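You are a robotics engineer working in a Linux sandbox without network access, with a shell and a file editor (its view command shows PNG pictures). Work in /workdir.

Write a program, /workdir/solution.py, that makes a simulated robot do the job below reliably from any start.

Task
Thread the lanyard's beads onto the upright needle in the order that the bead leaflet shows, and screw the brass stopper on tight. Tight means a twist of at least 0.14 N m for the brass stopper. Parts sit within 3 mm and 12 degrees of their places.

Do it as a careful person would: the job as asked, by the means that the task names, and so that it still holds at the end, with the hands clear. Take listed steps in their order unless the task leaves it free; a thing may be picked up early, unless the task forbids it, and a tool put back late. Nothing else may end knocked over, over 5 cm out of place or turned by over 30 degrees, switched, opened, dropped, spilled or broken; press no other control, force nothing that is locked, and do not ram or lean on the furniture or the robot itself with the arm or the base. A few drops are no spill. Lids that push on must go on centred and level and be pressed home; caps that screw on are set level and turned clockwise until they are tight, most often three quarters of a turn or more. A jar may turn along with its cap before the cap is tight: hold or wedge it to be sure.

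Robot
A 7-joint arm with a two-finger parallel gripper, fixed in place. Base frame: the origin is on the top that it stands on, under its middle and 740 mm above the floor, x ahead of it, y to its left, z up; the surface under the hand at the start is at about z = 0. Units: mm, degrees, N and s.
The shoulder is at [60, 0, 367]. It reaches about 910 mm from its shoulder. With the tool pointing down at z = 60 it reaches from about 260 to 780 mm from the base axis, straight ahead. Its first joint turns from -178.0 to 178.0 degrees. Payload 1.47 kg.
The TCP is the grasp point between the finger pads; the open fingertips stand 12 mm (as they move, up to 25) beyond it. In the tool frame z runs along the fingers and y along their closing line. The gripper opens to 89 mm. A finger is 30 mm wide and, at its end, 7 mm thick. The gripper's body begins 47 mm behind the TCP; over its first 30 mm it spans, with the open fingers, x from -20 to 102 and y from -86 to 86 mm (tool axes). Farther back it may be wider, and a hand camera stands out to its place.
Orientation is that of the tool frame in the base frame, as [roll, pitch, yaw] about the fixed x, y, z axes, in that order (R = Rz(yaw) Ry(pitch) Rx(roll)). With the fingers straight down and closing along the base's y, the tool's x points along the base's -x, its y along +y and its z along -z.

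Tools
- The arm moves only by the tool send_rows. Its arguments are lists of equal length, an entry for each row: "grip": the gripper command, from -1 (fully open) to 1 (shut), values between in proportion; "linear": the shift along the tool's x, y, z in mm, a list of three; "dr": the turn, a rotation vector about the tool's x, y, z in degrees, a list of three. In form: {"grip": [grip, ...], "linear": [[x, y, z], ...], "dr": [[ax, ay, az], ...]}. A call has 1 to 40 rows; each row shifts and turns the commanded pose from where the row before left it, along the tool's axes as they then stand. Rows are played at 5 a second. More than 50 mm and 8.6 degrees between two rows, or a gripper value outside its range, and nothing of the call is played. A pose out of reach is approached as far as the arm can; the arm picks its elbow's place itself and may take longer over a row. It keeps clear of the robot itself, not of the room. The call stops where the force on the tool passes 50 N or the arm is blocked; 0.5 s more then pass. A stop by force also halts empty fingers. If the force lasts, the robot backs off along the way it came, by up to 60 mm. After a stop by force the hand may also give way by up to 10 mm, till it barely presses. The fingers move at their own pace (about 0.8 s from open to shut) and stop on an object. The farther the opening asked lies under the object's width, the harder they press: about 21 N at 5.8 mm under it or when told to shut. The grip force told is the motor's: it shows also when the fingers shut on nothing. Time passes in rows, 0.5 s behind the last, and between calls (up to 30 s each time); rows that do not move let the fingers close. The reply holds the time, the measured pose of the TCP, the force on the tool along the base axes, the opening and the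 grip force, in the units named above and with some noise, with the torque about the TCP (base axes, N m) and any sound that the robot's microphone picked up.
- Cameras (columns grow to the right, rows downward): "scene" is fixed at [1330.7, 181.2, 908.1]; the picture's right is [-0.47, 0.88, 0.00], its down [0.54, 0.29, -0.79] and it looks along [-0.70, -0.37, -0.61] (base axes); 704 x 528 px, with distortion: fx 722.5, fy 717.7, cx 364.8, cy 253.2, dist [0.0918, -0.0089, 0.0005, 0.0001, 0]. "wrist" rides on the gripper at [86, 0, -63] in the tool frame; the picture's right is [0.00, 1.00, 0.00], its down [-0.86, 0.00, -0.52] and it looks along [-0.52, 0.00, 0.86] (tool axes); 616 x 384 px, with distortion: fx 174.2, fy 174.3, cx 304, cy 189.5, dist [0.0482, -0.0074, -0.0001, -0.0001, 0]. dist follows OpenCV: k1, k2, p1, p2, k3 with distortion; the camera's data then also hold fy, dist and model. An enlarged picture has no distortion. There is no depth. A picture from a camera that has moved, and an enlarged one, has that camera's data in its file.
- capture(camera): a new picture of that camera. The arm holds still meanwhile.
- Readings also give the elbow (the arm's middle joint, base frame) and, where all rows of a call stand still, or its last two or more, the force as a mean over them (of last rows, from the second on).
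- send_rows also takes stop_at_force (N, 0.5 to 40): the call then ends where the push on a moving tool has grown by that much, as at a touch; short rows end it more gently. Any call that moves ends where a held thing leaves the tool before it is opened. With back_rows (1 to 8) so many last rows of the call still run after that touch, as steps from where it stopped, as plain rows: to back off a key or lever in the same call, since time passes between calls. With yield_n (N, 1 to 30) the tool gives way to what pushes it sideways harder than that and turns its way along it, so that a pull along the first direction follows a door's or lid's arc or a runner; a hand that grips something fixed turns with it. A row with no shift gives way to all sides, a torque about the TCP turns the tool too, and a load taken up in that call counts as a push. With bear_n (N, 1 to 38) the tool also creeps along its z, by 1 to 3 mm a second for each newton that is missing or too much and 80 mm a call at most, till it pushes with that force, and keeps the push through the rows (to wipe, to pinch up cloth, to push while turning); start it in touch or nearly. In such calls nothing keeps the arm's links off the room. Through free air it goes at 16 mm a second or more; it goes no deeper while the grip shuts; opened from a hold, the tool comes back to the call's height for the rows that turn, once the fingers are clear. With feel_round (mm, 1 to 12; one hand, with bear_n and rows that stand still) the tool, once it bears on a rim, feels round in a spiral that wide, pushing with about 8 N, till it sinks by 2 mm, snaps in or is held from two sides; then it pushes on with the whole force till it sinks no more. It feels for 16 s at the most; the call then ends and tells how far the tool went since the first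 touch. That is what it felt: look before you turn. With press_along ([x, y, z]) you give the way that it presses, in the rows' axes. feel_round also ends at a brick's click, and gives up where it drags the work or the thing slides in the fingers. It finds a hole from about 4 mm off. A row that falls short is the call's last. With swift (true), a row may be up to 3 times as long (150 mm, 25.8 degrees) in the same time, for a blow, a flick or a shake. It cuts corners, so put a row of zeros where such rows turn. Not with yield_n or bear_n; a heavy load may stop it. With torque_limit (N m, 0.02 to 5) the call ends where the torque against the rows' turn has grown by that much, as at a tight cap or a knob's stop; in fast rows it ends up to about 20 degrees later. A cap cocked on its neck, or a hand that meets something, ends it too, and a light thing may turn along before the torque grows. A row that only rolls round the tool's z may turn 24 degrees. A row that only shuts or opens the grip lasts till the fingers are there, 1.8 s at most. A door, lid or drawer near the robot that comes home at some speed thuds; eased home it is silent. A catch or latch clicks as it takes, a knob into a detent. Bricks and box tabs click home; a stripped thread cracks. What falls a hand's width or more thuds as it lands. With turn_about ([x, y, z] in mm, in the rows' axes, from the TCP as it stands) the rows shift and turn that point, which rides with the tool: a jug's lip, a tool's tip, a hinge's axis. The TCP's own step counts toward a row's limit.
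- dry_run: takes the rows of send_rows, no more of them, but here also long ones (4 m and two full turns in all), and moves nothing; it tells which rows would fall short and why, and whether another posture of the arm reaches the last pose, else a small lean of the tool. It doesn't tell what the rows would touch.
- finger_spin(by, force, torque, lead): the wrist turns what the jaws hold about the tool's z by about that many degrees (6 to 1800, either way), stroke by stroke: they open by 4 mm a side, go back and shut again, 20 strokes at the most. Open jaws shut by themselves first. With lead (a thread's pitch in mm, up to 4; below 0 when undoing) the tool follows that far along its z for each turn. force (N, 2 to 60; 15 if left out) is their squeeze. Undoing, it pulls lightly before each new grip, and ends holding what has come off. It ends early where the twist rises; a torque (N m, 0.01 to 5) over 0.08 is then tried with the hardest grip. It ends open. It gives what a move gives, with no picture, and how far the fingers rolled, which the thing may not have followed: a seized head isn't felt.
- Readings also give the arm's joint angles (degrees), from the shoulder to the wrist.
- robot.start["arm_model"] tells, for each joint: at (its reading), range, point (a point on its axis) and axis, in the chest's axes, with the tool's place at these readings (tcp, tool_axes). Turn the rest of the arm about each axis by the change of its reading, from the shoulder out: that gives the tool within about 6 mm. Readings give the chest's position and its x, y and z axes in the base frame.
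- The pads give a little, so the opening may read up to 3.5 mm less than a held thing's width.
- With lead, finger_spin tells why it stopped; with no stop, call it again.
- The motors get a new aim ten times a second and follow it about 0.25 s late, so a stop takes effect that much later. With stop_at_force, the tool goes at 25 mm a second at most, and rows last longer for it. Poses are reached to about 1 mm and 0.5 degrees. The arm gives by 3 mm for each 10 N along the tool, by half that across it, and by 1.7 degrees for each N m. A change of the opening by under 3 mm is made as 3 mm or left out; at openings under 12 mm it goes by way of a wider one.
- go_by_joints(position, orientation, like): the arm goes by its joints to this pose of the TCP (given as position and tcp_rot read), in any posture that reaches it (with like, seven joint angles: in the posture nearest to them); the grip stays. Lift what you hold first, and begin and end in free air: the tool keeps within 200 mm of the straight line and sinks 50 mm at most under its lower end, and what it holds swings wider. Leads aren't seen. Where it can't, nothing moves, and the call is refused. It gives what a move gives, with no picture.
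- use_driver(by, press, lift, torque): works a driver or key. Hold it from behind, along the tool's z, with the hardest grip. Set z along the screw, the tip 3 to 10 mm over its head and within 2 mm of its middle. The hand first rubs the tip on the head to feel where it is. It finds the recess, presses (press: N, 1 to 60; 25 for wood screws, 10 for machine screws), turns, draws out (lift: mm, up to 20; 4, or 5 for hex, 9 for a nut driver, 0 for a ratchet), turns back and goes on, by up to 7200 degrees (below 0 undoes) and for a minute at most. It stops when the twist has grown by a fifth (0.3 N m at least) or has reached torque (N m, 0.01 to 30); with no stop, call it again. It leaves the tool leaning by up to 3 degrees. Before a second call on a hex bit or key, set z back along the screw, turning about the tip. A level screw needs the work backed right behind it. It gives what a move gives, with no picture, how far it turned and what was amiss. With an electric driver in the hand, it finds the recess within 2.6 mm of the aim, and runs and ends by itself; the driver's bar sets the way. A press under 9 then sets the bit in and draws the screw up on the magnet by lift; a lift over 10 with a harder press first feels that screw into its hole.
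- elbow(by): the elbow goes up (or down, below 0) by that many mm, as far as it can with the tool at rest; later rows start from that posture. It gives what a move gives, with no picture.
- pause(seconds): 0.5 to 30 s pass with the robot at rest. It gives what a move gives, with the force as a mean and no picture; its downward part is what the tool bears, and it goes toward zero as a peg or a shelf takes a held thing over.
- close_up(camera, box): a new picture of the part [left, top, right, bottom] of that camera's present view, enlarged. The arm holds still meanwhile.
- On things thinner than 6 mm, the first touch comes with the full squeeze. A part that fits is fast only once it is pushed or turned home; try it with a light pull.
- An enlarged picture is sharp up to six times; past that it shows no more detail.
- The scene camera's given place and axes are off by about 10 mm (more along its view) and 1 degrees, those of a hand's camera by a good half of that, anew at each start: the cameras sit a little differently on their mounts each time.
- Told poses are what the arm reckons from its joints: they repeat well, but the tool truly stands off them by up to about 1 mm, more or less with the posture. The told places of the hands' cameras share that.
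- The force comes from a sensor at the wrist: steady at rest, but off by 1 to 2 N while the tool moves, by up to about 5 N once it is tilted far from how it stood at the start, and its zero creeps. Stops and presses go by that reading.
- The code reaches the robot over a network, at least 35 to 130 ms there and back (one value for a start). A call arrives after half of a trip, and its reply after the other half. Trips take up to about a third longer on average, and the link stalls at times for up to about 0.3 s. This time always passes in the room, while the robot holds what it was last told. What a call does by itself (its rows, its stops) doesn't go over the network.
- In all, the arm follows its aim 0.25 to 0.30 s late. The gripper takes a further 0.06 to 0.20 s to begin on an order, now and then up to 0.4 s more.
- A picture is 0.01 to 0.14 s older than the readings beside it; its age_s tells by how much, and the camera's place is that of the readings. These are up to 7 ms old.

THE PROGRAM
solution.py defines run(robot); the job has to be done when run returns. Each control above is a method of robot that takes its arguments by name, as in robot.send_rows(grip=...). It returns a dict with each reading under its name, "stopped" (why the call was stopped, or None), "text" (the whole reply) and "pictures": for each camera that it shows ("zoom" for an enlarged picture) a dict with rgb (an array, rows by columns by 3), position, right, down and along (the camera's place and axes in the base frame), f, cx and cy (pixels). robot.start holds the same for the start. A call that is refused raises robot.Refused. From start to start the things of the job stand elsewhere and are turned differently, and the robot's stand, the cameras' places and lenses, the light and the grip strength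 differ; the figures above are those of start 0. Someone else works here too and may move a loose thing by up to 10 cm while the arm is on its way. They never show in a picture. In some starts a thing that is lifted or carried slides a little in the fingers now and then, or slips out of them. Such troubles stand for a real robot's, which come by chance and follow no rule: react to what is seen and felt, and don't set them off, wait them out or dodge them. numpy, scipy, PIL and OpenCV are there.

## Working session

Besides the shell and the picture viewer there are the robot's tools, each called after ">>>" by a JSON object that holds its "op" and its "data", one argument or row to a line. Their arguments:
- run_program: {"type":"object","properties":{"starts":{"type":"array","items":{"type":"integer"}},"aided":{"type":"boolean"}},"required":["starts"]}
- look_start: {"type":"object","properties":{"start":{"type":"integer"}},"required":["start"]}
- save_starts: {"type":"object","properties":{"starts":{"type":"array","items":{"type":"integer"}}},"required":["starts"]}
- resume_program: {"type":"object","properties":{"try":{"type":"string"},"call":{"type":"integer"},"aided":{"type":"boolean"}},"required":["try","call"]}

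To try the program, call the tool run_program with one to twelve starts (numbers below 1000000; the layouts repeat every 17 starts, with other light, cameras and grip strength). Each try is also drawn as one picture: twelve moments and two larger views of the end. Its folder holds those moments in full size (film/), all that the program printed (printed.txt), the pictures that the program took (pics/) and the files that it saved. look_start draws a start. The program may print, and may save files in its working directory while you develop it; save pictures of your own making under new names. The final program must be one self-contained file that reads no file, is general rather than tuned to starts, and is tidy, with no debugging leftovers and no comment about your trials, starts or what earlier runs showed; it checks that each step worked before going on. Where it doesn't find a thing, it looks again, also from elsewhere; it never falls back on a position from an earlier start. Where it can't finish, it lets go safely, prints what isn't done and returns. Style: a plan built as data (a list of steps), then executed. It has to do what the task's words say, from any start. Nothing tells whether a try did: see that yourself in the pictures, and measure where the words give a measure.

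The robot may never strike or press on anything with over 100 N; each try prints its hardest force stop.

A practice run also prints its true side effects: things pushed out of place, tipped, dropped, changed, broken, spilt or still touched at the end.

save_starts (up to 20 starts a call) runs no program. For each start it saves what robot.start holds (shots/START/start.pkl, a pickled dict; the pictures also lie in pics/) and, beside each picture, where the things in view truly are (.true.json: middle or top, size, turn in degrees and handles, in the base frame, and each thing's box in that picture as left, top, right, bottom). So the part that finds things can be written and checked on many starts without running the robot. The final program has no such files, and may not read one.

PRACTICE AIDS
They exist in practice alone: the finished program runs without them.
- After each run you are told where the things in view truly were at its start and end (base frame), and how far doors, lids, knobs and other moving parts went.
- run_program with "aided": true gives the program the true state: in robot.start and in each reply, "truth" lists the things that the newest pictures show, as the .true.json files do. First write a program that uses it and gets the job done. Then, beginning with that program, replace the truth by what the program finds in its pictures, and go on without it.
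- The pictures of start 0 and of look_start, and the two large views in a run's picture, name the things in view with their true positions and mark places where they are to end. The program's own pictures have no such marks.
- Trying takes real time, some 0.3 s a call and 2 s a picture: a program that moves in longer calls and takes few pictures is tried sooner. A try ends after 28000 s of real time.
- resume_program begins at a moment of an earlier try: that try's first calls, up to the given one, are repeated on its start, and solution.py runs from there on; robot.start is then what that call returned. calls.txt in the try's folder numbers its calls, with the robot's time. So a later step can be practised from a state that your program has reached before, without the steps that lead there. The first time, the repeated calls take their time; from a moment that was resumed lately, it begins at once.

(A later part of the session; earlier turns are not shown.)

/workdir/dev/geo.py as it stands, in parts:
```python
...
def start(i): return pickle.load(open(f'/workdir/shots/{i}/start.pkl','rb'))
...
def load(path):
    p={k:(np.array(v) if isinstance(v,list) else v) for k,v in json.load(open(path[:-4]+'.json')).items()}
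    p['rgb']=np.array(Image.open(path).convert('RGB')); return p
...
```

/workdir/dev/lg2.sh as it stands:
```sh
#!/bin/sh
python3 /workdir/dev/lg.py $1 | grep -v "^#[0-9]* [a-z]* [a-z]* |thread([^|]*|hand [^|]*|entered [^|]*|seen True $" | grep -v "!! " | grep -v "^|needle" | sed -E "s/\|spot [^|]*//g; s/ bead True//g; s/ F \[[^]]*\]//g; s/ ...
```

```bash
cd /workdir; cat src/f_plan.py; sed -n 40,66p runs/029_start305/calls.txt | cut -c1-300; ls runs/029_start305; cat runs/029_start305/printed.txt
```

```text
# ---------------------------------------------------------------- room for the hand

FINGER_LIFT, SPARE_ROOM = 1.0, 2.0
STEEPEST_LEAN = 62.0
STAND_LOW, STAND_HIGH = np.array([-130.0, -135.0, 85.0]), np.array([160.0, 210.0, 85.0])


def finger_tip(opening):
    """How far the fingertips stand beyond the TCP."""
    return float(np.interp(opening, [20.0, 40.0, 60.0, FULL_OPENING], [FINGER_TIP, 24.7, 21.8, 12.0]))


def hand_boxes(opening):
    """The low and high corners, in the tool frame, of boxes that hold the hand."""
    half, tip = opening / 2, finger_tip(opening)
    boxes = [((-15.5, half, tip - 10), (15.5, half + 7, tip)), ((-15.5, -half - 7, tip - 10), (15.5, -half, tip)),
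             ((-15.5, half, -17), (15.5, half + 14, tip - 10)), ((-15.5, -half - 14, -17), (15.5, -half, tip - 10)),
             ((-13, -half - 50, -60), (13, half + 50, -17)), ((-30, -52, -82), (30, 52, -47)),
             ((-37, -50, -152), (37, 50, -82)), ((-56, -25, -118), (0, 25, -82)), ((0, -15, -125), (109, 15, -63))]
    return np.array(boxes, float).transpose(1, 0, 2)


def lattice(low, high, spacing):
    axes = [np.linspace(a, b, 1 + int(np.ceil((b - a) / spacing))) for a, b in zip(low, high)]
    return np.stack(np.meshgrid(*axes), -1).reshape(-1, len(axes))


def balls(points, radius):
    return np.column_stack([points, np.full(len(points), radius)])


@dataclass(eq=False)
class Part:
    """A loose part. Its item is None until it is recognised, its fit while its pose is in doubt."""
    family: str
    place: np.ndarray
    item: Item = None
    fit: Fit = None


class Bench:
    """What is known to stand on the table."""

    def __init__(self, needle, side_yaw, board, views, wood):
        self.needle, self.board = at_height(needle, 0.0), board
        self.stack_top = BLOCK_TOP
        self.parts = []
        self.bare_maps = [(view, colour_masks(view.rgb, wood)["table"]) for view in views]
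        self.block_yaw = min((side_yaw, side_yaw + 90), key=self.bare_at_tabs)

    def forget(self, part):
        self.parts = [other for other in self.parts if other is not part]

    def bareness(self, points):
        """For each picture, whether it shows bare wood at each place; nan where it does not show the place."""
        return np.array([view.sample(mask, points[None])[0] for view, mask in self.bare_maps])

    def bare_at_tabs(self, block_yaw):
        """How much bare wood there is where the tabs at the block's short sides would be."""
        tab = lattice([BLOCK_HALF[0] + 4, 3 - TABS_HALF[1], TABS_TOP], [*(TABS_HALF - 3), TABS_TOP], 4.0)
        return np.nanmean(self.bareness(self.needle + np.vstack([tab, tab * [-1, 1, 1]]) @ turn(UP, block_yaw).T))

    def bare_share(self, place, radius):
        """How much of the table around a place some picture has shown as bare wood."""
        points = place + np.concatenate([share * radius * ring(12) for share in (0.2, 0.6, 1.0)]) @ np.eye(3)[:2]
        return float((np.nan_to_num(self.bareness(points)).max(0) > 0.5).mean())

    def over_block(self, place, half, margin=0.0):
        return bool((abs((place - self.needle) @ turn(UP, self.block_yaw))[:2] < half + margin).all())

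    def ground_at(self, place):
        return BLOCK_TOP if self.over_block(place, BLOCK_HALF) else 0.0

    def behind_leaflet_foot(self, points):
        return (points - self.board.foot) @ heading(self.board.back)

    def hides(self, eye, point):
        """Whether the leaflet or the needle stands between a camera and a point."""
        line = np.linspace(point, eye, 60)
        behind = self.behind_leaflet_foot(line) - line[:, 2] * np.tan(np.radians(BOARD_LEAN))
        beside = abs((line - self.board.foot) @ heading(self.board.back + 90))
        off_needle = np.hypot(*(line - self.needle)[:, :2].T) - np.where(line[:, 2] < self.stack_top, 26, 15)
        return bool(((behind > 0) & (beside < BOARD_WIDTH / 2) & (line[:, 2] < 270)).any()
                    or ((off_needle < 0) & (line[:, 2] > point[2] + 25) & (line[:, 2] < NEEDLE_TOP)).any())

    def obstacles(self, without=None):
        """Balls (x, y, z, radius) that fill what the hand must keep off, with some room to spare."""
        block = np.vstack([lattice([*(4 - BLOCK_HALF), 6.0], [*(BLOCK_HALF - 4), BLOCK_TOP - 4], 10.0),
                           lattice([*(4 - TABS_HALF), TABS_TOP - 5], [*(TABS_HALF - 4), TABS_TOP - 5], 9.0)])
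        others = [part.place for part in self.parts if part is not without]
        return np.vstack([
            balls(self.needle + block @ turn(UP, self.block_yaw).T, 6.0),
            balls(self.needle + lattice([0, 0, BLOCK_TOP], [0, 0, NEEDLE_TOP - 2], 6.0), 7.0),
            balls(self.needle + lattice([0, 0, 10.0], [0, 0, self.stack_top - 10], 8.0), 16.0),
            balls(self.board.points(*lattice([0, 0], [BOARD_WIDTH, BOARD_HEIGHT], 15.0).T), 5.0),
            balls(lattice(STAND_LOW, STAND_HIGH, 30.0), 22.0),
            balls(np.reshape(others, (-1, 3)), 14.0)])

    def clearance(self, pose, opening, obstacles):
        """The least gap between the arm and the room; below zero if the pose cannot be taken.

        A gap at the arm's links counts for less, because the arm picks its own posture.
        """
        joints = pose.wrist_points()
        if joints is None:
            return -np.inf
        low, high = hand_boxes(opening)
        own = ((obstacles[:, :3] - pose.position) @ pose.rotation)[:, None]
        gaps = [np.linalg.norm(own - np.clip(own, low, high), axis=-1).min(1) - obstacles[:, 3]]
        hand, wrist, elbow = joints
        bulge = wrist + FOREARM_BULGE * heading(bearing(wrist - SHOULDER) - 90)
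        for start, end in ((pose.position - 200 * pose.rotation[:, 2], hand), (hand, wrist), (wrist, elbow),
                           (wrist, bulge), (bulge, 0.3 * wrist + 0.7 * elbow)):
            share = np.clip((obstacles[:, :3] - start) @ (end - start) / ((end - start) ** 2).sum(), 0, 1)
            gap = np.linalg.norm(obstacles[:, :3] - start - share[:, None] * (end - start), axis=1)
            gap -= LINK_RADIUS + obstacles[:, 3]
            gaps.append(gap if end is hand else np.minimum(gap, gap / 3))
        body = np.array([corner for box in zip(low[4:], high[4:]) for corner in product(*zip(*box))])
        body = pose.position + body @ pose.rotation.T
        return min(np.min(gaps), body[:, 2].min() - 6, joints[:, 2].min() - LINK_RADIUS - 5,
                   BOARD_DEPTH - self.behind_leaflet_foot(body).max())

    def room_for(self, pose, opening, obstacles):
        """The clearance of a pose that is come to from straight above."""
        above = pose.raised_to(TRAVEL_HEIGHT)
        return self.clearance(pose, opening, obstacles) if above.wrist_points() is not None else -np.inf


# ---------------------------------------------------------------- grasps

@dataclass(frozen=True)
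class Grasp:
    """A way to take a part: "thread" it as it is held, or first "erect" or "shift" it on the table."""
    purpose: str
    yaw: float
    lean: float
    offset: float
    opening: float

    def cover(self, fit):
        """How far the fingertips pass the part's middle when they are just off the ground."""
        sine, cosine = np.sin(np.radians(self.lean)), np.cos(np.radians(self.lean))
        height = fit.shape.reach(fit.frame, -UP) - FINGER_LIFT
        return (height - self.offset * sine - FINGER_HALF_WIDTH * abs(sine)) / cosine

    def purchase(self, fit):
        """How far inside the pads' edges the part is pinched."""
        sine, cosine = np.sin(np.radians(self.lean)), np.cos(np.radians(self.lean))
        rises = (0.0, 0.6 * fit.shape.shoulder * (fit.tilt == 0))
        return max(min(FINGER_HALF_WIDTH - abs(self.offset + rise * sine), self.cover(fit) + rise * cosine)
                   for rise in rises)

    def pose_at(self, fit):
        """The pose with the part's middle at the offset along the tool's x."""
        pose = Pose(fit.centre, self.yaw, self.lean)
        return pose.shifted(-pose.rotation @ [self.offset, 0.0, FINGER_TIP - self.cover(fit)])


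def shifting_holds(fit):
    """Pairs of a lean and an offset that hold a part well enough to carry it, each with how little it is liked."""
    for lean in (0, 6, -6, 10, -10, 15, -15, 22, -22, 30, -30, 36, 42, 48, 54, 60):
        offsets = np.arange(-13.0, 13.1, 0.5)
        purchases = np.array([Grasp("shift", 0.0, lean, offset, 0.0).purchase(fit) for offset in offsets])
        firmest = offsets[np.argmax(purchases - abs(offsets) / 100)]
        for offset, purchase in zip(offsets, purchases):
            if offset == firmest or (abs(offset) in (5.0, 7.0, 10.0) and purchase > 2.0):
                yield abs(lean) / 20 + max(0.0, 5.0 - purchase) / 4 + (offset != firmest) / 4, lean, offset


def possible_grasps(fit):
    """Grasps of a part, each with how little it is liked."""
    shape, outward = fit.shape, bearing(fit.centre - SHOULDER)
    yaws = every_way = outward + np.arange(-150.0, 151.0, 10.0)
    lengthwise = [bearing(fit.axis)] + [bearing(-fit.axis)] * (len(shape.open_ends) == 2 and fit.tilt > 75)
    askew = []
    if fit.tilt == 0 and shape.has_flats:
        yaws = bearing(fit.frame[:, 0]) + 90 + np.arange(0, 360, 60)
        askew = every_way
    elif 0 < fit.tilt <= 150 and shape is not ROUND:
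        yaws = bearing(fit.axis) + np.arange(0, 360, 90)
        askew = every_way
    holds = list(shifting_holds(fit))
    for spare, dislike in ((16.0, 0.0), (8.0, 0.6)):
        opening = 24.0 + spare if fit.tilt else shape.width + spare
        if fit.tilt == 0:
            for yaw in yaws:
                yield dislike, Grasp("thread", yaw, 0.0, 0.0, opening)
        else:
            for yaw, slant in product(yaws if fit.tilt > 150 else lengthwise, (0, 7, -7, 14, -14)):
                lean = float(np.clip(STEEPEST_LEAN - fit.tilt, -8, 0))
                yield dislike + abs(slant) / 10, Grasp("erect", yaw + slant, lean, -5.5, opening)
        for looseness, lean, offset in holds:
            for yaw in yaws:
                yield dislike + 4 + looseness, Grasp("shift", yaw, lean, offset, opening)
            for yaw in askew:
                yield dislike + 7 + looseness, Grasp("shift", yaw, lean, offset, 25.0 + spare)


def choose_grasp(bench, part, tried):
    """The best grasp for which there is room, or None. Grasps like those already tried are liked less."""
    obstacles, ranked = bench.obstacles(without=part), []
    nearest = obstacles[np.argsort(np.hypot(*(obstacles[:, :2] - part.place[:2]).T))[:200]]
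    outward = bearing(part.place - SHOULDER)
    for dislike, grasp in possible_grasps(part.fit):
        spin = wrap(grasp.yaw - outward)
        sideways = abs(grasp.lean * np.sin(np.radians(spin)))
        repeats = sum(max(0.0, 1 - abs(wrap(old.yaw - grasp.yaw)) / 40)
                      for old in tried if old.purpose == grasp.purpose)
        if sideways < 45:
            ranked.append((dislike + abs(spin) / 250 + sideways / 25 + 1.5 * repeats, grasp))
    best, least = None, np.inf
    for dislike, grasp in sorted(ranked, key=lambda entry: entry[0]):
        if dislike >= least:
            break
        pose = grasp.pose_at(part.fit)
        if bench.clearance(pose, grasp.opening, nearest) > -SPARE_ROOM:
            room = bench.room_for(pose, grasp.opening, obstacles)
            dislike += max(0, 8 - room) / 6 + 6 * (room < 0)
            if room > -SPARE_ROOM and dislike < least:
                best, least = grasp, dislike
    return best


@dataclass(frozen=True)
class Hold:
    """A part in the fingers: its middle and frame in the tool frame."""
    part: Part
    shape: Shape
    centre: np.ndarray
    frame: np.ndarray

    def centre_at(self, pose):
        return pose.position + pose.rotation @ self.centre

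    def lowered(self, by):
        return replace(self, centre=self.centre + [0.0, 0.0, by])

    def set_at(self, place, yaw, lean):
        """The pose in which the part or a finger just touches the table, with the part over that place."""
        pose = Pose(at_height(place, 0.0), yaw, lean)
        rotation = pose.rotation
        fingers = FINGER_HALF_WIDTH * abs(rotation[2, 0]) - FINGER_TIP * rotation[2, 2] + (rotation @ self.centre)[2]
        return pose.shifted(max(self.shape.reach(rotation @ self.frame, -UP), fingers) * UP - rotation @ self.centre)


def choose_spot(bench, hold, lean, spin, near, spoilt):
    """The pose in which to set a held part on a free, well reachable spot near a place, or None."""
    obstacles = np.vstack([bench.obstacles(without=hold.part), balls(np.reshape(spoilt, (-1, 3)), 30.0)])
    low = obstacles[obstacles[:, 2] < 40]
    middle = bearing(bench.needle - SHOULDER)
    reaches, swings = np.arange(520.0 if lean > 45 else 400.0, 661.0, 20.0), np.arange(-65.0, 66.0, 2.5)
    spots = [at_height(SHOULDER + reach * heading(middle + swing), 0.0) for reach in reaches for swing in swings]

    def dislike(spot):
        gap = (np.hypot(*(low[:, :2] - spot[:2]).T) - low[:, 3]).min()
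        return apart(spot, near) / 200 + max(0, 70 - gap) / 8 + max(0, 120 - apart(spot, bench.needle)) / 10

    for spot in sorted(spots, key=dislike):
        pose = hold.set_at(spot, bearing(spot - SHOULDER) + spin, lean)
        if bench.behind_leaflet_foot(spot) < -50 and bench.bare_share(spot, 70) > 0.85 \
                and bench.room_for(pose, 44.0, obstacles) > 6 \
                and (lean < 45 or bench.bare_share(at_height(pose.wrist_points()[1], 0.0), 45) > 0.6):
            return pose
    return None
40 52.9 s close_up
41 53.0 s close_up
42 56.5 s send_rows
43 56.5 s close_up
44 60.4 s send_rows
45 60.4 s close_up
46 66.5 s send_rows
47 66.5 s close_up
48 69.5 s send_rows
49 71.2 s send_rows
50 71.2 s close_up
51 75.0 s send_rows
52 75.1 s close_up
53 75.1 s close_up
54 77.5 s send_rows
55 77.5 s close_up
56 78.4 s send_rows
57 79.3 s send_rows
58 88.2 s send_rows
59 96.8 s send_rows
60 102.2 s send_rows
61 106.1 s send_rows
62 106.1 s close_up
63 106.2 s close_up
64 109.8 s send_rows
65 109.9 s close_up
66 113.5 s send_rows
calls.txt
film
film.png
pics
printed.txt
solution.py
find the needle, the leaflet and the loose parts
measure the needle's tip
read the leaflet and match the parts with it
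thread the black disc bead
  black disc bead: it is no longer there
  black disc bead: a finger came down on something
thread the orange round bead
thread the blue barrel bead
thread the yellow hex bead
thread the red round bead
thread the green hex bead
thread the orange barrel bead
thread the blue round bead
thread the black disc bead
set the brass stopper on the thread
screw the brass stopper tight
take the hand clear
The beads are threaded and the stopper is tight.
```

>>> {"op": "look_start", "data": {
  "start": 305
}}

```text
time_s: 0.0
position: [458.0, -69.1, 341.1]
tcp_rot: [-179.8, 0.0, 180.0]
ft_force: [0.0, 0.0, 0.0]
ft_torque: [0.0, 0.0, 0.0]
gripper_width: 88.8
grasp_force: 0.1
joint angles: [-98.2, -53.2, 66.1, 124.4, 47.1, 85.7, 130.9]
elbow: [139.0, 213.0, 559.1]
chest position: [0.1, -0.1, 367.1]
chest axes: [[1.0, 0.0, 0.0], [0.0, 1.0, 0.0], [0.0, 0.0, 1.0]]
pictures: runs/033_start305/pics/000_scene.png, runs/033_start305/pics/000_wrist.png
```

```bash
cd /workdir; ls shots | head -50; cat dev/spy.py | head -80; sed -n 30,75p runs/030_start305/log.txt | cut -c1-220
```

```text
0
1
10
11
12
13
14
15
16
17
18
19
2
20
21
22
23
24
25
26
27
28
29
3
30
31
32
33
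34
35
36
4
5
6
7
8
9
"""dev wrapper: logs calls, fits and truth"""
import sys, time, pickle, numpy as np, traceback
import sol
from scipy.spatial.transform import Rotation as Rot
np.set_printoptions(precision=2,suppress=True,linewidth=200)
class Spy:
    def __init__(s,robot): s.r=robot; s.start=robot.start; s.Refused=robot.Refused; s.n=0; s.last=robot.start; s.truth=None
    def __getattr__(s,name):
        f=getattr(s.r,name)
        def call(**kw):
            s.n+=1; r=f(**kw)
            if 'gripper_width' in r: s.last=r
            if r.get('truth') is not None and name in('capture','close_up'): T=r['truth']; s.truth=T['things'] if isinstance(T,dict) else T
            if name not in('close_up','capture'):
                o={k:v for k,v in kw.items() if k not in('grip','linear','dr','position','orientation','like')}
                print('    #%d %.1f %s%s %s'%(s.n,r['time_s'],name[:6],len(kw.get('grip',[])),o or ''),r['position'],r['tcp_rot'],'F',r['ft_force'],'w',r['gripper_width'],np.round(r['joint angles']).astype(int).tolist(),(r['stopped'] or '')[:70],[l for l in r['text'].split('\n') if 'sound' in l or 'rolled' in l] or '')
            else: print('    #%d pic'%s.n)
            return r
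        return call
SAVE=[]; JOB=[]; LEVEL=[]
def nearest(spy,p):
    T=[t for t in spy.truth or [] if t['name'].endswith('bead') or 'stopper' in t['name']]
    if not T: return None
    return min(T,key=lambda t:np.linalg.norm(np.array(t['centre'])-p))
def run(robot,main=None):
    out=sys.stdout; sys.stdout=open('log.txt','w',buffering=1); spy=Spy(robot)
    def show(tag,f):
        if f is None: print('  >>',tag,None); return
        t=nearest(spy,f.centre)
        print('  >>',tag,f.shape.name,f.centre,'tilt %.0f brg %.0f mis %.2f sc %.2f'%(f.tilt,sol.bearing(f.axis),f.misfit,f.score),t and ('TRUE',t['name'][:5],f.centre-t['centre'],t['tilt'],t['yaw']))
    def wrapf(name,after):
        g=getattr(sol,name)
        def w(*a,**k):
            r=g(*a,**k); after(a,r); return r
        setattr(sol,name,w)
    def wrapm(name,after):
        g=getattr(sol.Job,name)
        def w(self,*a,**k):
            try: r=g(self,*a,**k)
            except sol.Failure as e: print('  !!',name,type(e).__name__,e); raise
            after(self,a,r); return r
        setattr(sol.Job,name,w)
    def keep(tag,**k): SAVE.append(dict(tag=tag,n=spy.n,truth=spy.truth,**k))
    wrapf('fit_in_hand',lambda a,r:(show('hand %s'%((r.centre-a[2])@JOB[0].arm.rotation)[:2].round(1),r),keep('hand',shape=a[0].name,guess=a[2],frame=a[3],line=a[4],opening=spy.last['gripper_width'])))
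    wrapf('fit_any_way',lambda a,r:(show('any%d'%len(a[1]),r)))
    wrapf('choose_grasp',lambda a,r:print('  >> grasp',r and (r.purpose,'spin %.0f lean %.0f off %.1f open %.0f'%(r.pose_at(a[1].fit).spin,r.lean,r.offset,r.opening))))
    wrapf('seen_on_needle',lambda a,r:(print('  >> seen',r),keep('stack',item=str(a[1]),centre=a[2])))
    wrapf('calibrate',lambda a,r:print('  >> mount',a[0],r[-1]))
    wrapm('pick',lambda s,a,r:(show('pick',r),print('  >> held',s.hold.centre,'table',np.round(s.table_heights[-1],2))))
    wrapm('size_up',lambda s,a,r:print('  >> size',a[0].family,a[0].place[:2].round(),r and (r[0].colour,sorted((round(m,2),k.name) for k,m in r[0].misfits.items())[:2])))
    g0=sol.carry_out
    def co(step):
        try: g0(step)
        except sol.Failure: raise
        except Exception: traceback.print_exc(file=sys.stdout); raise
    sol.carry_out=co
    g1=sol.Job.confirm
    def cf(self,part):
        old=part.fit; keep('confirm',fit=old,family=part.family); return g1(self,part)
    sol.Job.confirm=cf
    wrapm('enter',lambda s,a,r:print('  >> entered %.1f'%(r-s.arm.position[2]),((s.arm.position-LEVEL[-1].position)@s.arm.rotation)[:2].round(1),'F',(np.array(s.arm.reading['ft_force'])@s.arm.rotation)[:2].round(0)))
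    wrapm('bring_over_needle',lambda s,a,r:LEVEL.append(r))
    wrapm('stopper_gap',lambda s,a,r:print('  >> gap',r))
    wrapm('__init__',lambda s,a,r:JOB.append(s))
    wrapf('choose_spot',lambda a,r:print('  >> spot',r))
    wrapm('measure_needle',lambda s,a,r:print('  >> needle',s.bench.needle,s.needle_yaw,s.bench.block_yaw,s.bench.board))
    wrapm('examine',lambda s,a,r:(print('  >> examined',a[0].family,a[0].place,a[0].item,a[0] in s.bench.parts),keep('examine',place=a[0].place,family=a[0].family)))
    wrapm('take_stock',lambda s,a,r:(print('  >> stock',[(str(p.item),p.place[:2].round().tolist()) for p in s.bench.parts]),keep('stock',mount=s.camera.mount,wood=s.wood)))
    t0=time.time()
    try: (main or sol.run)(spy)
    except Exception: traceback.print_exc(file=sys.stdout)
    print('real %.0f s, cpu %.0f'%(time.time()-t0,time.process_time()))
    if JOB and JOB[0].bench:
        import copy
        b=copy.copy(JOB[0].bench)
        for v,m in b.bare_maps: v.rgb=v.rgb[:1,:1]
        SAVE.append(dict(tag='end',bench=b,mount=JOB[0].camera.mount,wood=JOB[0].wood))
    pickle.dump(SAVE,open('save.pkl','wb'))
read the leaflet and match the parts with it
    #24 39.7 send_r10  [331.1, -350.9, 370.3] [179.9, -30.1, -97.7] F [-0.3, -0.1, 0.2] w 88.8 [-56, -19, 12, 136, -28, 47, 70]  
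    #25 pic
    #26 pic
    #27 42.7 send_r8  [285.8, -314.2, 300.2] [180.0, 0.0, -99.2] F [-0.2, -0.1, -0.1] w 88.8 [-52, -14, -2, 136, -1, 58, 45]  
    #28 pic
  >> size blue [ 445. -394.] ('blue', [(0.14, 'barrel'), (0.5, 'round')])
    #29 44.8 send_r5  [331.9, -367.7, 299.4] [-180.0, 0.0, -98.7] F [-0.2, -0.1, 0.0] w 88.8 [-51, -1, -2, 122, 0, 58, 45]  
    #30 pic
  >> size blue [ 252. -288.] ('blue', [(0.11, 'round'), (0.38, 'barrel')])
    #31 pic
  >> size reddish [ 480. -330.] ('orange', [(0.11, 'round'), (0.52, 'barrel')])
    #32 pic
  >> size reddish [ 528. -406.] ('red', [(0.11, 'round'), (0.55, 'hex')])
    #33 pic
  >> size reddish [ 361. -210.] ('orange', [(0.11, 'barrel'), (0.54, 'round')])
    #34 47.3 send_r5  [388.7, -311.8, 300.3] [180.0, 0.0, -88.2] F [-0.3, -0.1, 0.0] w 88.8 [-46, -2, 2, 123, 0, 58, 45]  
    #35 pic
  >> size black [ 549. -312.] ('black', [(0.1, 'disc'), (0.4, 'stopper')])
    #36 pic
  >> size yellowish [ 512. -218.] ('yellow', [(0.12, 'hex'), (0.26, 'stopper')])
    #37 pic
  >> size black [ 646. -326.] ('black', [(0.15, 'disc'), (0.42, 'stopper')])
    #38 50.2 send_r7  [326.8, -206.9, 300.2] [-179.9, 0.2, -83.0] F [-0.1, -0.2, 0.0] w 88.8 [-45, -24, 6, 145, 3, 59, 42]  
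    #39 pic
  >> size yellowish [ 167. -206.] ('yellow', [(0.13, 'stopper'), (0.28, 'hex')])
    #40 pic
  >> size green [  70. -302.] ('green', [(0.15, 'hex'), (0.42, 'stopper')])
    #41 53.8 send_r9  [107.5, -240.9, 300.2] [180.0, -0.2, -123.5] F [-0.1, -0.1, -0.1] w 88.8 [-91, -48, 11, 159, 9, 68, 36]  
    #42 pic
    #43 57.6 send_r11  [-142.2, -188.8, 225.9] [-179.8, 0.0, 178.2] F [-0.2, -0.2, -0.1] w 88.8 [-130, -31, -8, 163, -5, 48, 49]  
    #44 pic
    #45 63.3 send_r21  [-142.4, -10.6, 227.0] [-179.8, -0.1, 47.4] F [-0.3, -0.1, -0.1] w 88.8 [-165, -56, -14, 175, -13, 61, 146]  
    #46 pic
  >> size reddish [ -53. -160.] ('orange', [(0.98, 'hex'), (1.01, 'barrel')])
  >> stock [('blue round bead', [252.0, -288.0]), ('orange barrel bead', [361.0, -211.0]), ('orange round bead', [479.0, -331.0]), ('yellow hex bead', [511.0, -218.0]), ('blue barrel bead', [445.0, -393.0]), ('red round 
thread the black disc bead
  >> grasp ('thread', 'spin 0 lean 0 off 0.0 open 40')
    #47 66.3 send_r40  [-47.4, -50.9, 369.9] [179.9, -0.1, 85.9] F [-0.4, -0.1, -0.1] w 40.5 [-146, -79, -4, 158, -4, 102, 127]  
    #48 67.9 send_r13  [-75.0, 1.9, 351.9] [179.8, -0.2, 108.0] F [-0.3, 0.1, 0.0] w 40.5 [-140, -83, -19, 159, -19, 103, 105]  
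    #49 pic
  !! pick Mishap it is no longer there
  black disc bead: it is no longer there
    #50 71.8 send_r13  [-239.7, 4.6, 370.6] [-179.8, 0.1, 179.0] F [-0.2, -0.2, 0.0] w 40.5 [-135, -45, -34, 140, -24, 80, 24]  
    #51 pic
    #52 pic
```

View /workdir/runs/033_start305/pics/000_scene.png

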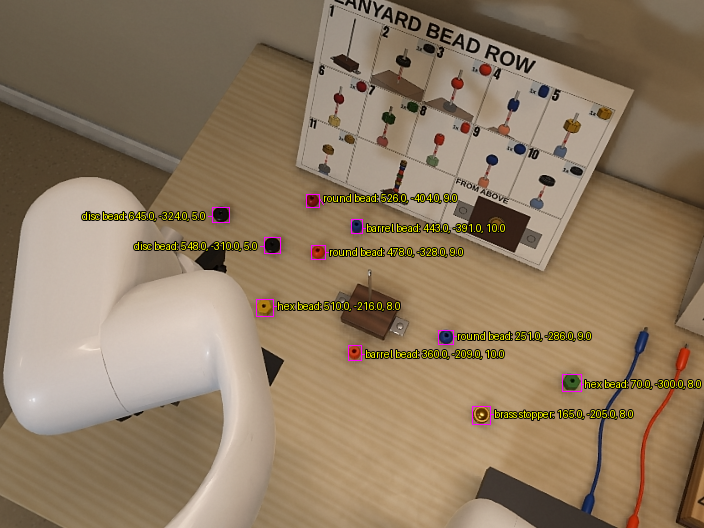

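```bash
cd /workdir; sed -n 75,100p runs/030_start305/log.txt | cut -c1-220; python3 - <<'E'
import json,glob,numpy as np
for s in range(17):
    T={}
    for f in glob.glob(f'shots/{s}/pics/*.true.json')+glob.glob(f'shots/{s}/*.true.json'):
        d=json.load(open(f)); d=d['things'] if isinstance(d,dict) else d
        for i,t in enumerate(d):
            c=t.get('centre') or t.get('top')
            if c: T[(t['name'],round(c[0]),round(c[1]))]=c
    nd=[c for k,c in T.items() if 'needle' in k[0]]
    P=np.array([c for k,c in T.items() if k[0].endswith('bead') or 'stopper' in k[0]])
    if not nd: print(s,'no needle',set(k[0] for k in T)); continue
    n=np.array(nd[0])
    print(s,'needle',n[:2].round(),'r %.0f'%np.hypot(*n[:2]),'brg %.0f'%np.degrees(np.arctan2(n[1],n[0])),'n',len(P),'d needle max %.0f'%np.hypot(*(P-n)[:,:2].T).max(),'r parts %.0f..%.0f'%(np.hypot(*P[:,:2].T).min(),np.hypot(*P[:,:2].T).max()),'brg %.0f..%.0f'%(np.degrees(np.arctan2(P[:,1],P[:,0])).min(),np.degrees(np.arctan2(P[:,1],P[:,0])).max()))
E
```

```text
    #52 pic
  >> grasp ('thread', 'spin 40 lean 0 off 0.0 open 40')
    #53 75.0 send_r32  [12.1, -89.0, 328.8] [179.7, 0.0, -126.5] F [-0.7, 0.0, -0.1] w 40.5 [-133, -90, 7, 166, 7, 104, -5]  
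    #54 pic
  !! pick Mishap it is not where it was
  black disc bead: it is not where it was
    #55 77.6 send_r9  [-81.7, -264.5, 369.9] [179.9, 0.0, -118.5] F [-0.3, 0.1, -0.1] w 40.5 [-136, -36, 14, 141, 8, 75, -8]  
    #56 pic
    #57 pic
    #58 83.0 send_r17  [438.8, -353.8, 229.2] [-180.0, -0.3, -42.9] F [-0.3, -0.1, 0.0] w 40.5 [-95, 27, 58, 113, -28, 55, 19]  
    #59 pic
    #60 85.9 send_r6  [437.9, -353.6, 369.9] [-180.0, -0.3, -42.9] F [-0.4, -0.3, -0.1] w 40.5 [-101, 16, 66, 100, -15, 73, 11]  
    #61 88.3 go_by_0  [496.0, -177.8, 370.0] [-179.9, 0.0, -22.4] F [-0.3, 0.0, 0.0] w 40.5 [-37, -1, 14, 111, 0, 70, 0]  
    #62 90.5 send_r8  [494.9, -177.4, 226.3] [179.9, 0.2, 7.9] F [-0.3, 0.0, 0.0] w 40.5 [-36, 8, 14, 125, -3, 47, -28]  
    #63 pic
  >> any2 disc [ 646.75 -327.39    4.84] tilt 0 brg 0 mis 0.53 sc 0.41 ('TRUE', 'disc ', array([ 1.75, -3.39, -0.16]), 0, -105.0)
  >> examined black [ 647.87 -327.69    4.99] black disc bead False
    #64 96.2 send_r16  [3.4, -244.7, 225.1] [-179.7, 0.1, -73.3] F [-0.3, 0.1, -0.1] w 40.5 [-104, -38, 1, 167, 1, 50, -30]  
    #65 pic
  >> examined black [-147.56 -333.31    8.  ] None False
    #66 98.8 send_r9  [-82.4, -264.1, 370.0] [-180.0, -0.4, -118.2] F [-0.1, 0.2, -0.1] w 40.5 [-119, -36, 1, 142, 0, 74, -1]  
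    #67 pic
    #68 pic
    #69 102.0 send_r8  [-1.2, -281.9, 226.0] [-179.7, 0.1, -102.7] F [-0.3, -0.1, 0.1] w 40.5 [-109, -28, 7, 161, 5, 47, -4]  
    #70 pic
  >> examined black [-152.03 -252.12    8.  ] None False
0 no needle {'barrel bead', 'round bead', 'disc bead', 'brass stopper', 'hex bead'}
1 no needle {'barrel bead', 'blue strand', 'round bead', 'orange cord plug', 'blue cord plug', 'disc bead', 'brass stopper', 'orange strand', 'hex bead'}
2 no needle {'barrel bead', 'round bead', 'disc bead', 'brass stopper', 'hex bead'}
3 no needle {'barrel bead', 'round bead', 'disc bead', 'brass stopper', 'hex bead'}
4 no needle {'barrel bead', 'blue strand', 'round bead', 'orange cord plug', 'blue cord plug', 'disc bead', 'brass stopper', 'orange strand', 'braid chart', 'hex bead'}
5 no needle {'barrel bead', 'round bead', 'orange cord plug', 'blue cord plug', 'disc bead', 'brass stopper', 'hex bead'}
6 no needle {'barrel bead', 'round bead', 'disc bead', 'brass stopper', 'hex bead'}
7 no needle {'barrel bead', 'round bead', 'disc bead', 'brass stopper', 'hex bead'}
8 no needle {'barrel bead', 'blue strand', 'round bead', 'orange cord plug', 'blue cord plug', 'disc bead', 'bead leaflet', 'brass stopper', 'orange strand', 'hex bead'}
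9 no needle {'barrel bead', 'blue strand', 'round bead', 'orange cord plug', 'blue cord plug', 'disc bead', 'bead leaflet', 'brass stopper', 'orange strand', 'hex bead'}
10 no needle {'barrel bead', 'round bead', 'disc bead', 'brass stopper', 'hex bead'}
11 no needle {'barrel bead', 'blue strand', 'round bead', 'orange cord plug', 'blue cord plug', 'disc bead', 'bead leaflet', 'brass stopper', 'orange strand', 'hex bead'}
12 no needle {'barrel bead', 'round bead', 'disc bead', 'bead leaflet', 'brass stopper', 'hex bead'}
13 no needle {'barrel bead', 'round bead', 'disc bead', 'brass stopper', 'hex bead'}
14 no needle {'barrel bead', 'blue strand', 'round bead', 'orange cord plug', 'blue cord plug', 'disc bead', 'brass stopper', 'orange strand', 'braid chart', 'hex bead'}
15 no needle {'barrel bead', 'blue strand', 'round bead', 'orange cord plug', 'blue cord plug', 'disc bead', 'bead leaflet', 'brass stopper', 'orange strand', 'hex bead'}
16 no needle {'barrel bead', 'round bead', 'disc bead', 'brass stopper', 'hex bead'}
```

```bash
cd /workdir; python3 - <<'E'
import glob,re,ast,numpy as np
seen={}
for f in sorted(glob.glob('runs/02[678]_start*/log.txt')):
    s=int(re.search(r'start(\d+)',f).group(1)); L=open(f).read()
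    m=re.search(r'>> needle \[\s*(\S+)\s+(\S+)',L); st=re.search(r'>> stock (.*)',L)
    n=np.array([float(m.group(1)),float(m.group(2))]); P=ast.literal_eval(st.group(1))
    real=np.array([p for k,p in P if k!='None']); 
    sized=re.findall(r'>> size (\w+) \[\s*(\S+?)\s+(\S+?)\s*\] (.*)',L)
    bog=[(a,float(b),float(c),round(np.hypot(float(b)-n[0],float(c)-n[1])),d[:30]) for a,b,c,d in sized if np.hypot(*(real-[float(b),float(c)]).T).min()>20]
    sh=real-[60,0]; b=np.degrees(np.arctan2(sh[:,1],sh[:,0]))
    print(s%17,s,'needle',n.round(),'brg %.0f'%np.degrees(np.arctan2(n[1],n[0]-60)),'dmax %.0f'%np.hypot(*(real-n).T).max(),'r %.0f..%.0f'%(np.hypot(*sh.T).min(),np.hypot(*sh.T).max()),'b %.0f..%.0f'%(b.min(),b.max()),[(x[0],x[3]) for x in bog])
E
```

```text
3 139 needle [ 565. -325.] brg -33 dmax 249 r 358..832 b -49..-11 []
14 150 needle [ 565. -275.] brg -29 dmax 272 r 308..742 b -37..-10 []
3 156 needle [ 565. -325.] brg -33 dmax 248 r 356..831 b -49..-11 [('blue', 382), ('black', 558)]
16 169 needle [ 365. -276.] brg -42 dmax 297 r 230..669 b -88..-26 [('reddish', 437)]
0 170 needle [ 515. -325.] brg -36 dmax 226 r 351..699 b -52..-14 [('black', 558)]
1 171 needle [ 170. -559.] brg -79 dmax 232 r 388..763 b -98..-57 [('black', 776)]
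2 172 needle [ 615. -325.] brg -30 dmax 254 r 449..746 b -48..-16 []
3 173 needle [ 565. -324.] brg -33 dmax 247 r 356..830 b -49..-11 []
4 174 needle [ 276. -594.] brg -70 dmax 274 r 371..808 b -87..-59 []
5 175 needle [ 615. -325.] brg -30 dmax 285 r 427..737 b -39..-7 [('black', 43), ('black', 45)]
6 176 needle [ 615. -225.] brg -22 dmax 220 r 439..758 b -39..-1 [('black', 45), ('black', 45)]
7 177 needle [275. 465.] brg 65 dmax 255 r 286..692 b 47..80 []
5 175 needle [ 615. -325.] brg -30 dmax 287 r 427..736 b -39..-7 []
6 176 needle [ 615. -225.] brg -22 dmax 220 r 440..758 b -39..-1 []
8 178 needle [ 565. -225.] brg -24 dmax 240 r 354..744 b -46..-2 []
9 179 needle [ 565. -226.] brg -24 dmax 228 r 348..721 b -37..-8 []
10 180 needle [ 516. -274.] brg -31 dmax 232 r 321..731 b -55..-13 []
11 181 needle [524. 135.] brg 16 dmax 291 r 223..662 b 1..45 []
12 182 needle [ 415. -325.] brg -42 dmax 260 r 281..704 b -68..-26 []
13 183 needle [325. 416.] brg 58 dmax 264 r 335..746 b 31..84 []
14 184 needle [ 564. -276.] brg -29 dmax 272 r 307..742 b -37..-11 []
15 185 needle [524. 134.] brg 16 dmax 255 r 350..688 b 9..46 []
6 193 needle [ 615. -226.] brg -22 dmax 220 r 440..758 b -39..-1 []
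9 196 needle [ 565. -225.] brg -24 dmax 229 r 347..720 b -37..-8 []
6 159 needle [ 614. -226.] brg -22 dmax 220 r 439..757 b -39..-1 []
12 182 needle [ 415. -325.] brg -42 dmax 260 r 282..704 b -67..-26 []
16 186 needle [ 365. -276.] brg -42 dmax 295 r 232..670 b -88..-26 [('reddish', 432)]
0 187 needle [ 516. -325.] brg -35 dmax 226 r 352..700 b -52..-14 []
1 188 needle [ 171. -558.] brg -79 dmax 232 r 389..763 b -98..-57 []
2 189 needle [ 615. -326.] brg -30 dmax 254 r 450..747 b -48..-16 []
3 190 needle [ 565. -325.] brg -33 dmax 248 r 356..831 b -49..-11 []
4 191 needle [ 277. -593.] brg -70 dmax 273 r 370..806 b -87..-59 []
5 192 needle [ 616. -324.] brg -30 dmax 285 r 427..736 b -39..-7 [('black', 411)]
7 194 needle [275. 465.] brg 65 dmax 254 r 287..692 b 47..80 []
```

```bash
cd /workdir; python3 - <<'E'
from PIL import Image
import glob
ims=[Image.open(glob.glob(f'shots/{s}/**/*scene*.png',recursive=True)[0]).convert('RGB') for s in (4,14,8,9,11,15)]
W,H=ims[0].size
o=Image.new('RGB',(W*3,H*2))
for i,m in enumerate(ims): o.paste(m,(i%3*W,i//3*H))
o.save('view/neigh.png')
E
cat shots/4/pics/*scene*.true.json | python3 -c "
import json,sys
d=json.load(sys.stdin); d=d['things'] if isinstance(d,dict) else d
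for t in d:
    if 'bead' not in t['name']: print(t)
"
```

```text
{'name': 'brass stopper', 'centre': [127.0, -365.0, 8.0], 'size': [22.0, 22.0, 16.0], 'yaw': -42.0, 'tilt': 0, 'foot_top_z': [0.0, 16.0], 'box': [445, 298, 460, 313]}
{'name': 'braid chart', 'centre': [-342.0, -349.0, 133.0], 'size': [420.0, 193.0, 265.0], 'yaw': 135.0, 'tilt': 0, 'foot_top_z': [0.0, 265.0], 'box': [470, -29, 747, 171]}
{'name': 'orange cord plug', 'centre': [-111.0, -384.0, 7.0], 'size': [13.0, 13.0, 42.0], 'yaw': 135.0, 'tilt': 90, 'foot_top_z': [0.0, 13.0], 'box': [511, 179, 523, 201]}
{'name': 'blue cord plug', 'centre': [-71.0, -425.0, 7.0], 'size': [13.0, 13.0, 42.0], 'yaw': 135.0, 'tilt': 90, 'foot_top_z': [0.0, 13.0], 'box': [479, 184, 490, 207]}
{'name': 'orange strand', 'centre': [-19.0, -299.0, 4.0], 'corners': [[52.0, -220.0, 6.0], [52.0, -220.0, 6.0], [-98.0, -370.0, 6.0], [-98.0, -370.0, 6.0]], 'top_z': 6.0, 'box': [519, 200, 558, 318]}
{'name': 'blue strand', 'centre': [22.0, -340.0, 4.0], 'corners': [[93.0, -261.0, 6.0], [93.0, -261.0, 6.0], [-57.0, -411.0, 6.0], [-57.0, -411.0, 6.0]], 'top_z': 6.0, 'box': [486, 205, 523, 323]}
```

View /workdir/view/neigh.png

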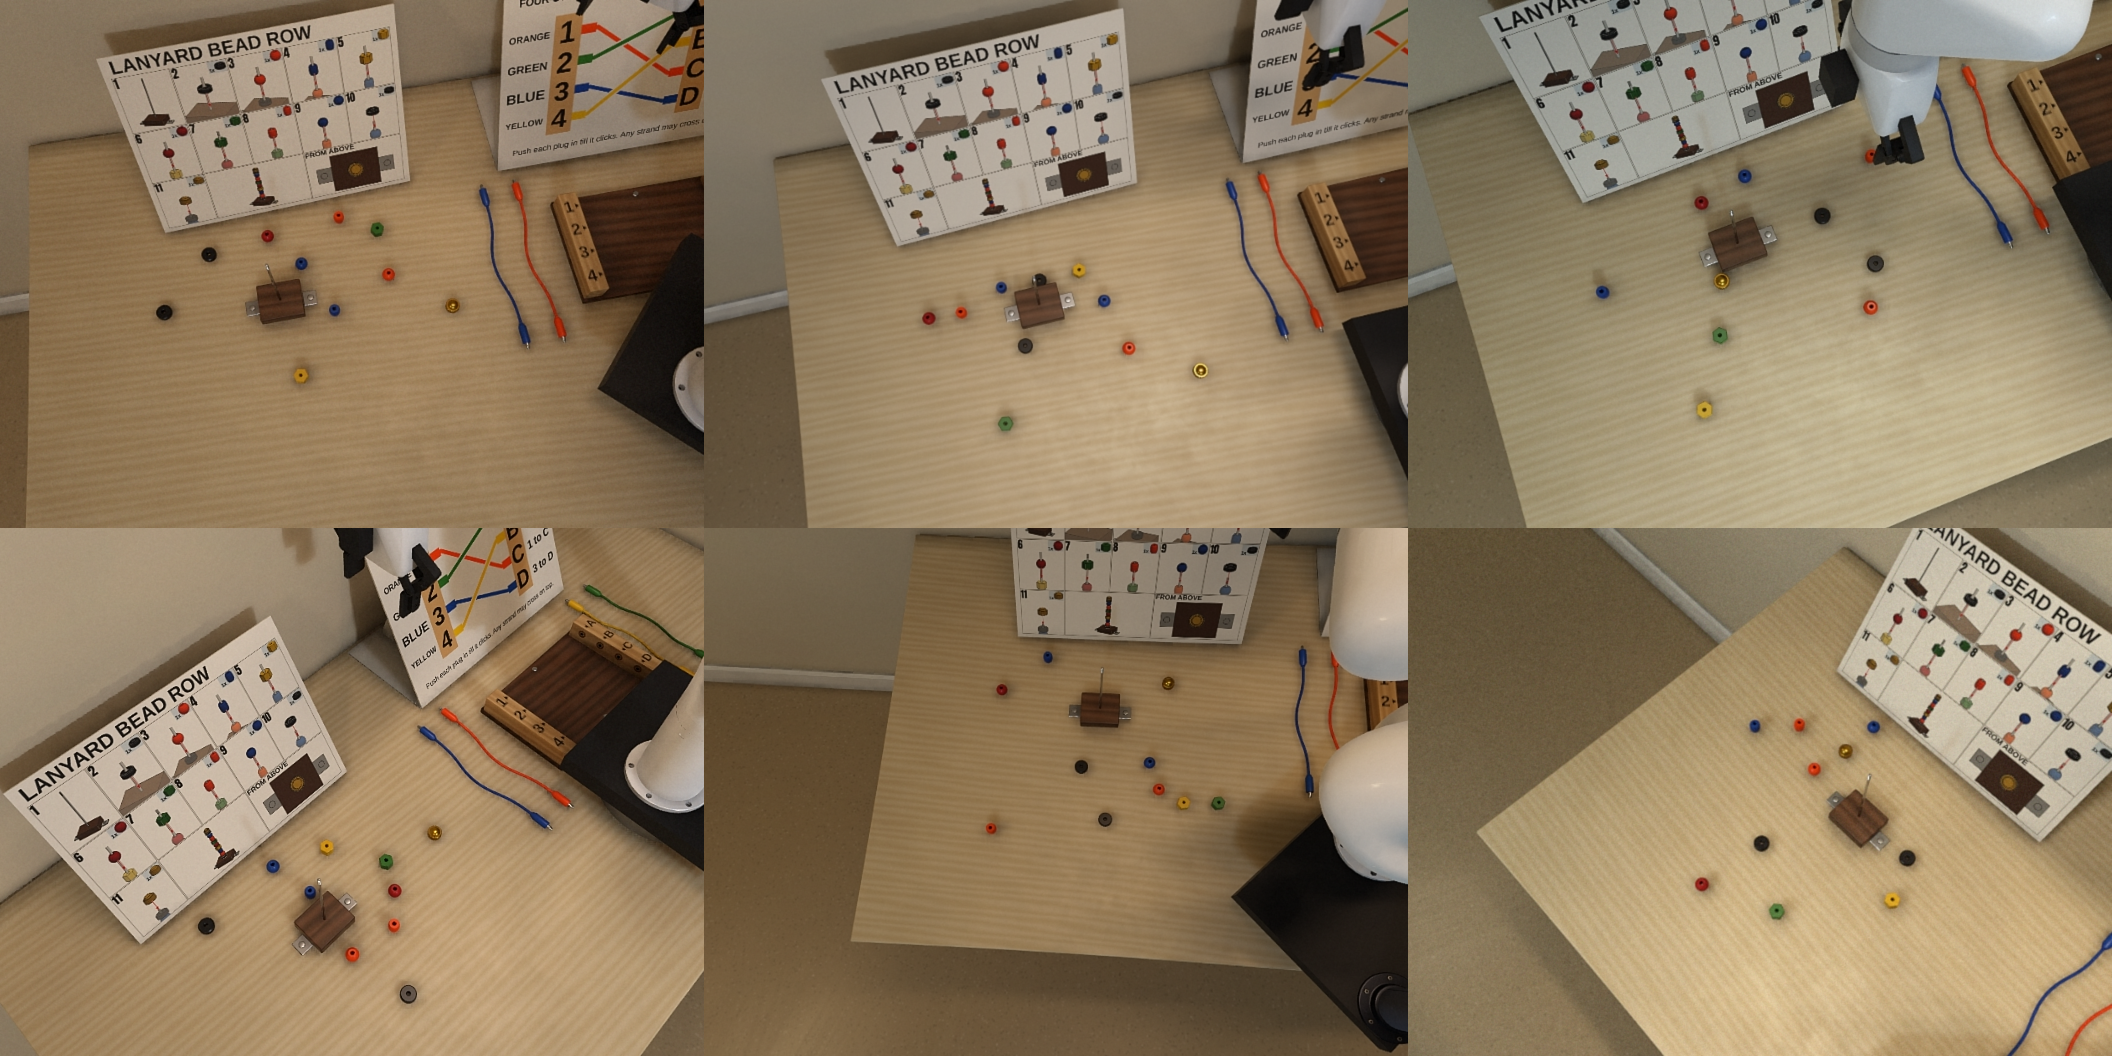

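```bash
cd /workdir; cat dev/ed.py; grep -n "def pair_up" -A22 src/e_leaflet.py; cat dev/lg3.sh; grep -n "way_to\|within_reach\|wrist_points" src/*.py | cut -c1-160; grep -n "def sees" -B3 -A22 src/b_view.py
```

```text
def sub(f,a,b):
    f='/workdir/src/'+f if '/' not in f else f
    s=open(f).read(); assert s.count(a)==1,(f,a,s.count(a)); open(f,'w').write(s.replace(a,b))
def between(f,a,b,new):
    f='/workdir/src/'+f if '/' not in f else f
    s=open(f).read(); assert s.count(a)==1,(a,s.count(a)); i=s.index(a); j=s.index(b,i+1) if b else len(s); open(f,'w').write(s[:i]+new+s[j:])
109:def pair_up(wanted, found):
110-    """For each wanted likeness the index of the found one that matches and their Item; None if one lacks a match."""
111-    def misfits(one, other):
112-        return {shape: misfit + other.misfits[shape] for shape, misfit in one.misfits.items()}
113-
114-    costs = np.array([[min(misfits(one, other).values()) + (one.colour != other.colour) for other in found]
115-                      for one in wanted]).reshape(len(wanted), len(found))
116-    rows, columns = linear_sum_assignment(costs)
117-    if len(rows) < len(wanted) or costs[rows, columns].max() > 0.9:
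118-        return None
119-    totals = [misfits(wanted[row], found[column]) for row, column in zip(rows, columns)]
120-    items = [Item(one.colour, min(total, key=total.get)) for one, total in zip(wanted, totals)]
121-    return list(zip(columns, items))
122-
123-
124-def seen_on_needle(view, item, centre, wood):
125-    """Whether the picture has the item's colour where the item's near side would be."""
126-    toward = bearing(view.origin - centre)
127-    radius, rise = 0.45 * item.shape.width, 0.5 * item.shape.half_height
128-    points = np.array([centre + radius * heading(toward + angle) + z * UP
129-                       for angle in range(-40, 41, 10) for z in np.linspace(-0.4 * rise, rise, 5)])
130-    masks = colour_masks(view.rgb, wood_in(view.rgb, wood))
131-    return np.nan_to_num(view.sample(masks[item.family], points[None])).mean() > 0.5
#!/bin/sh
/workdir/dev/lg2.sh $1 ${2:-330} | grep -v "File \|\^^^\|finger0.*torque asked\|real .* cpu\|set the brass stopper on the thread |thread([^|]*|hand [^|]*|entered [^|]*$\|held thing left\|Thes are\|^#[0-9]* [a-z]* [a-z]* |shift([^|]*|ex [^|]*|thread([^|]* OK $\|^#[0-9]* [a-z]* [a-z]* |thread([^|]*$" | sed "s/===== 0.._start/== /"
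src/a_base.py:115:    def wrist_points(self):
src/a_base.py:134:        _, wrist, elbow = self.wrist_points()
src/a_base.py:146:def within_reach(point, z, nearest=300.0, farthest=635.0):
src/a_base.py:214:    def way_to(self, goal, start=None, step=40.0):
src/a_base.py:225:        return self.play(self.way_to(goal, step=step), rest, **options)
src/a_base.py:231:            way = self.way_to(corner, start, step)
src/f_plan.py:106:        joints = pose.wrist_points()
src/f_plan.py:128:        return self.clearance(pose, opening, obstacles) if above.wrist_points() is not None else -np.inf
src/f_plan.py:264:                and (lean < 45 or bench.bare_share(at_height(pose.wrist_points()[1], 0.0), 45) > 0.6):
src/g_job.py:43:            arm.unfold_to(radial_pose(within_reach(goal.position, SURVEY_HEIGHT)))
src/g_job.py:46:            crossing = arm.way_to(end, start, step=15.0)
src/g_job.py:80:        pose = radial_pose(within_reach(place, SURVEY_HEIGHT), spin)
src/g_job.py:108:            self.arm.unfold_to(radial_pose(within_reach(guess, SURVEY_HEIGHT + 40)))
src/g_job.py:456:        for pose in sorted(poses, key=lambda pose: pose.wrist_points() is None)[:3]:
79-        view.told_origin, view.told_axes = pose.position + pose.rotation @ self.offset, pose.rotation @ self.tilt
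80-        return view
81-
82:    def sees(self, pose, points, margin=12.0):
83-        """Which points would be in the picture and clear of the hand."""
84-        view = self.placed(pose)
85-        rays = (np.asarray(points, float) - view.origin) @ pose.rotation
86-        return view.shows(points, margin) & (rays[..., 2] > 0) & (-rays[..., 0] < CLEAR_OF_HAND * rays[..., 2])
87-
88-    def part(self, middle, zoom):
89-        """A picture enlarged about a pixel of the whole view."""
90-        box = np.ceil(self.size / zoom)
91-        corner = np.clip(np.round(middle - box / 2), 0, self.size - box)
92-        reply = self.arm.robot.close_up(camera="wrist", box=[int(edge) for edge in (*corner, *(corner + box))])
93-        return View(reply["pictures"]["zoom"], self.mount)
94-
95-    def around(self, points, margin):
96-        """The largest picture that shows the points with so many mm around them."""
97-        view, points = self.placed(self.arm.pose), np.atleast_2d(points)
98-        pixels = view.pixels(points[:, None] + margin * np.vstack([view.axes.T[:2], -view.axes.T[:2]])).reshape(-1, 2)
99-        zoom = (self.size / np.ptp(pixels, axis=0)).min()
100-        return self.part((pixels.min(0) + pixels.max(0)) / 2, np.clip(zoom, 1.0, SHARPEST_ZOOM))
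101-
102-
103-def table_colour(views):
104-    """The median of the pixels in the pictures' middles that look like light wood."""
```

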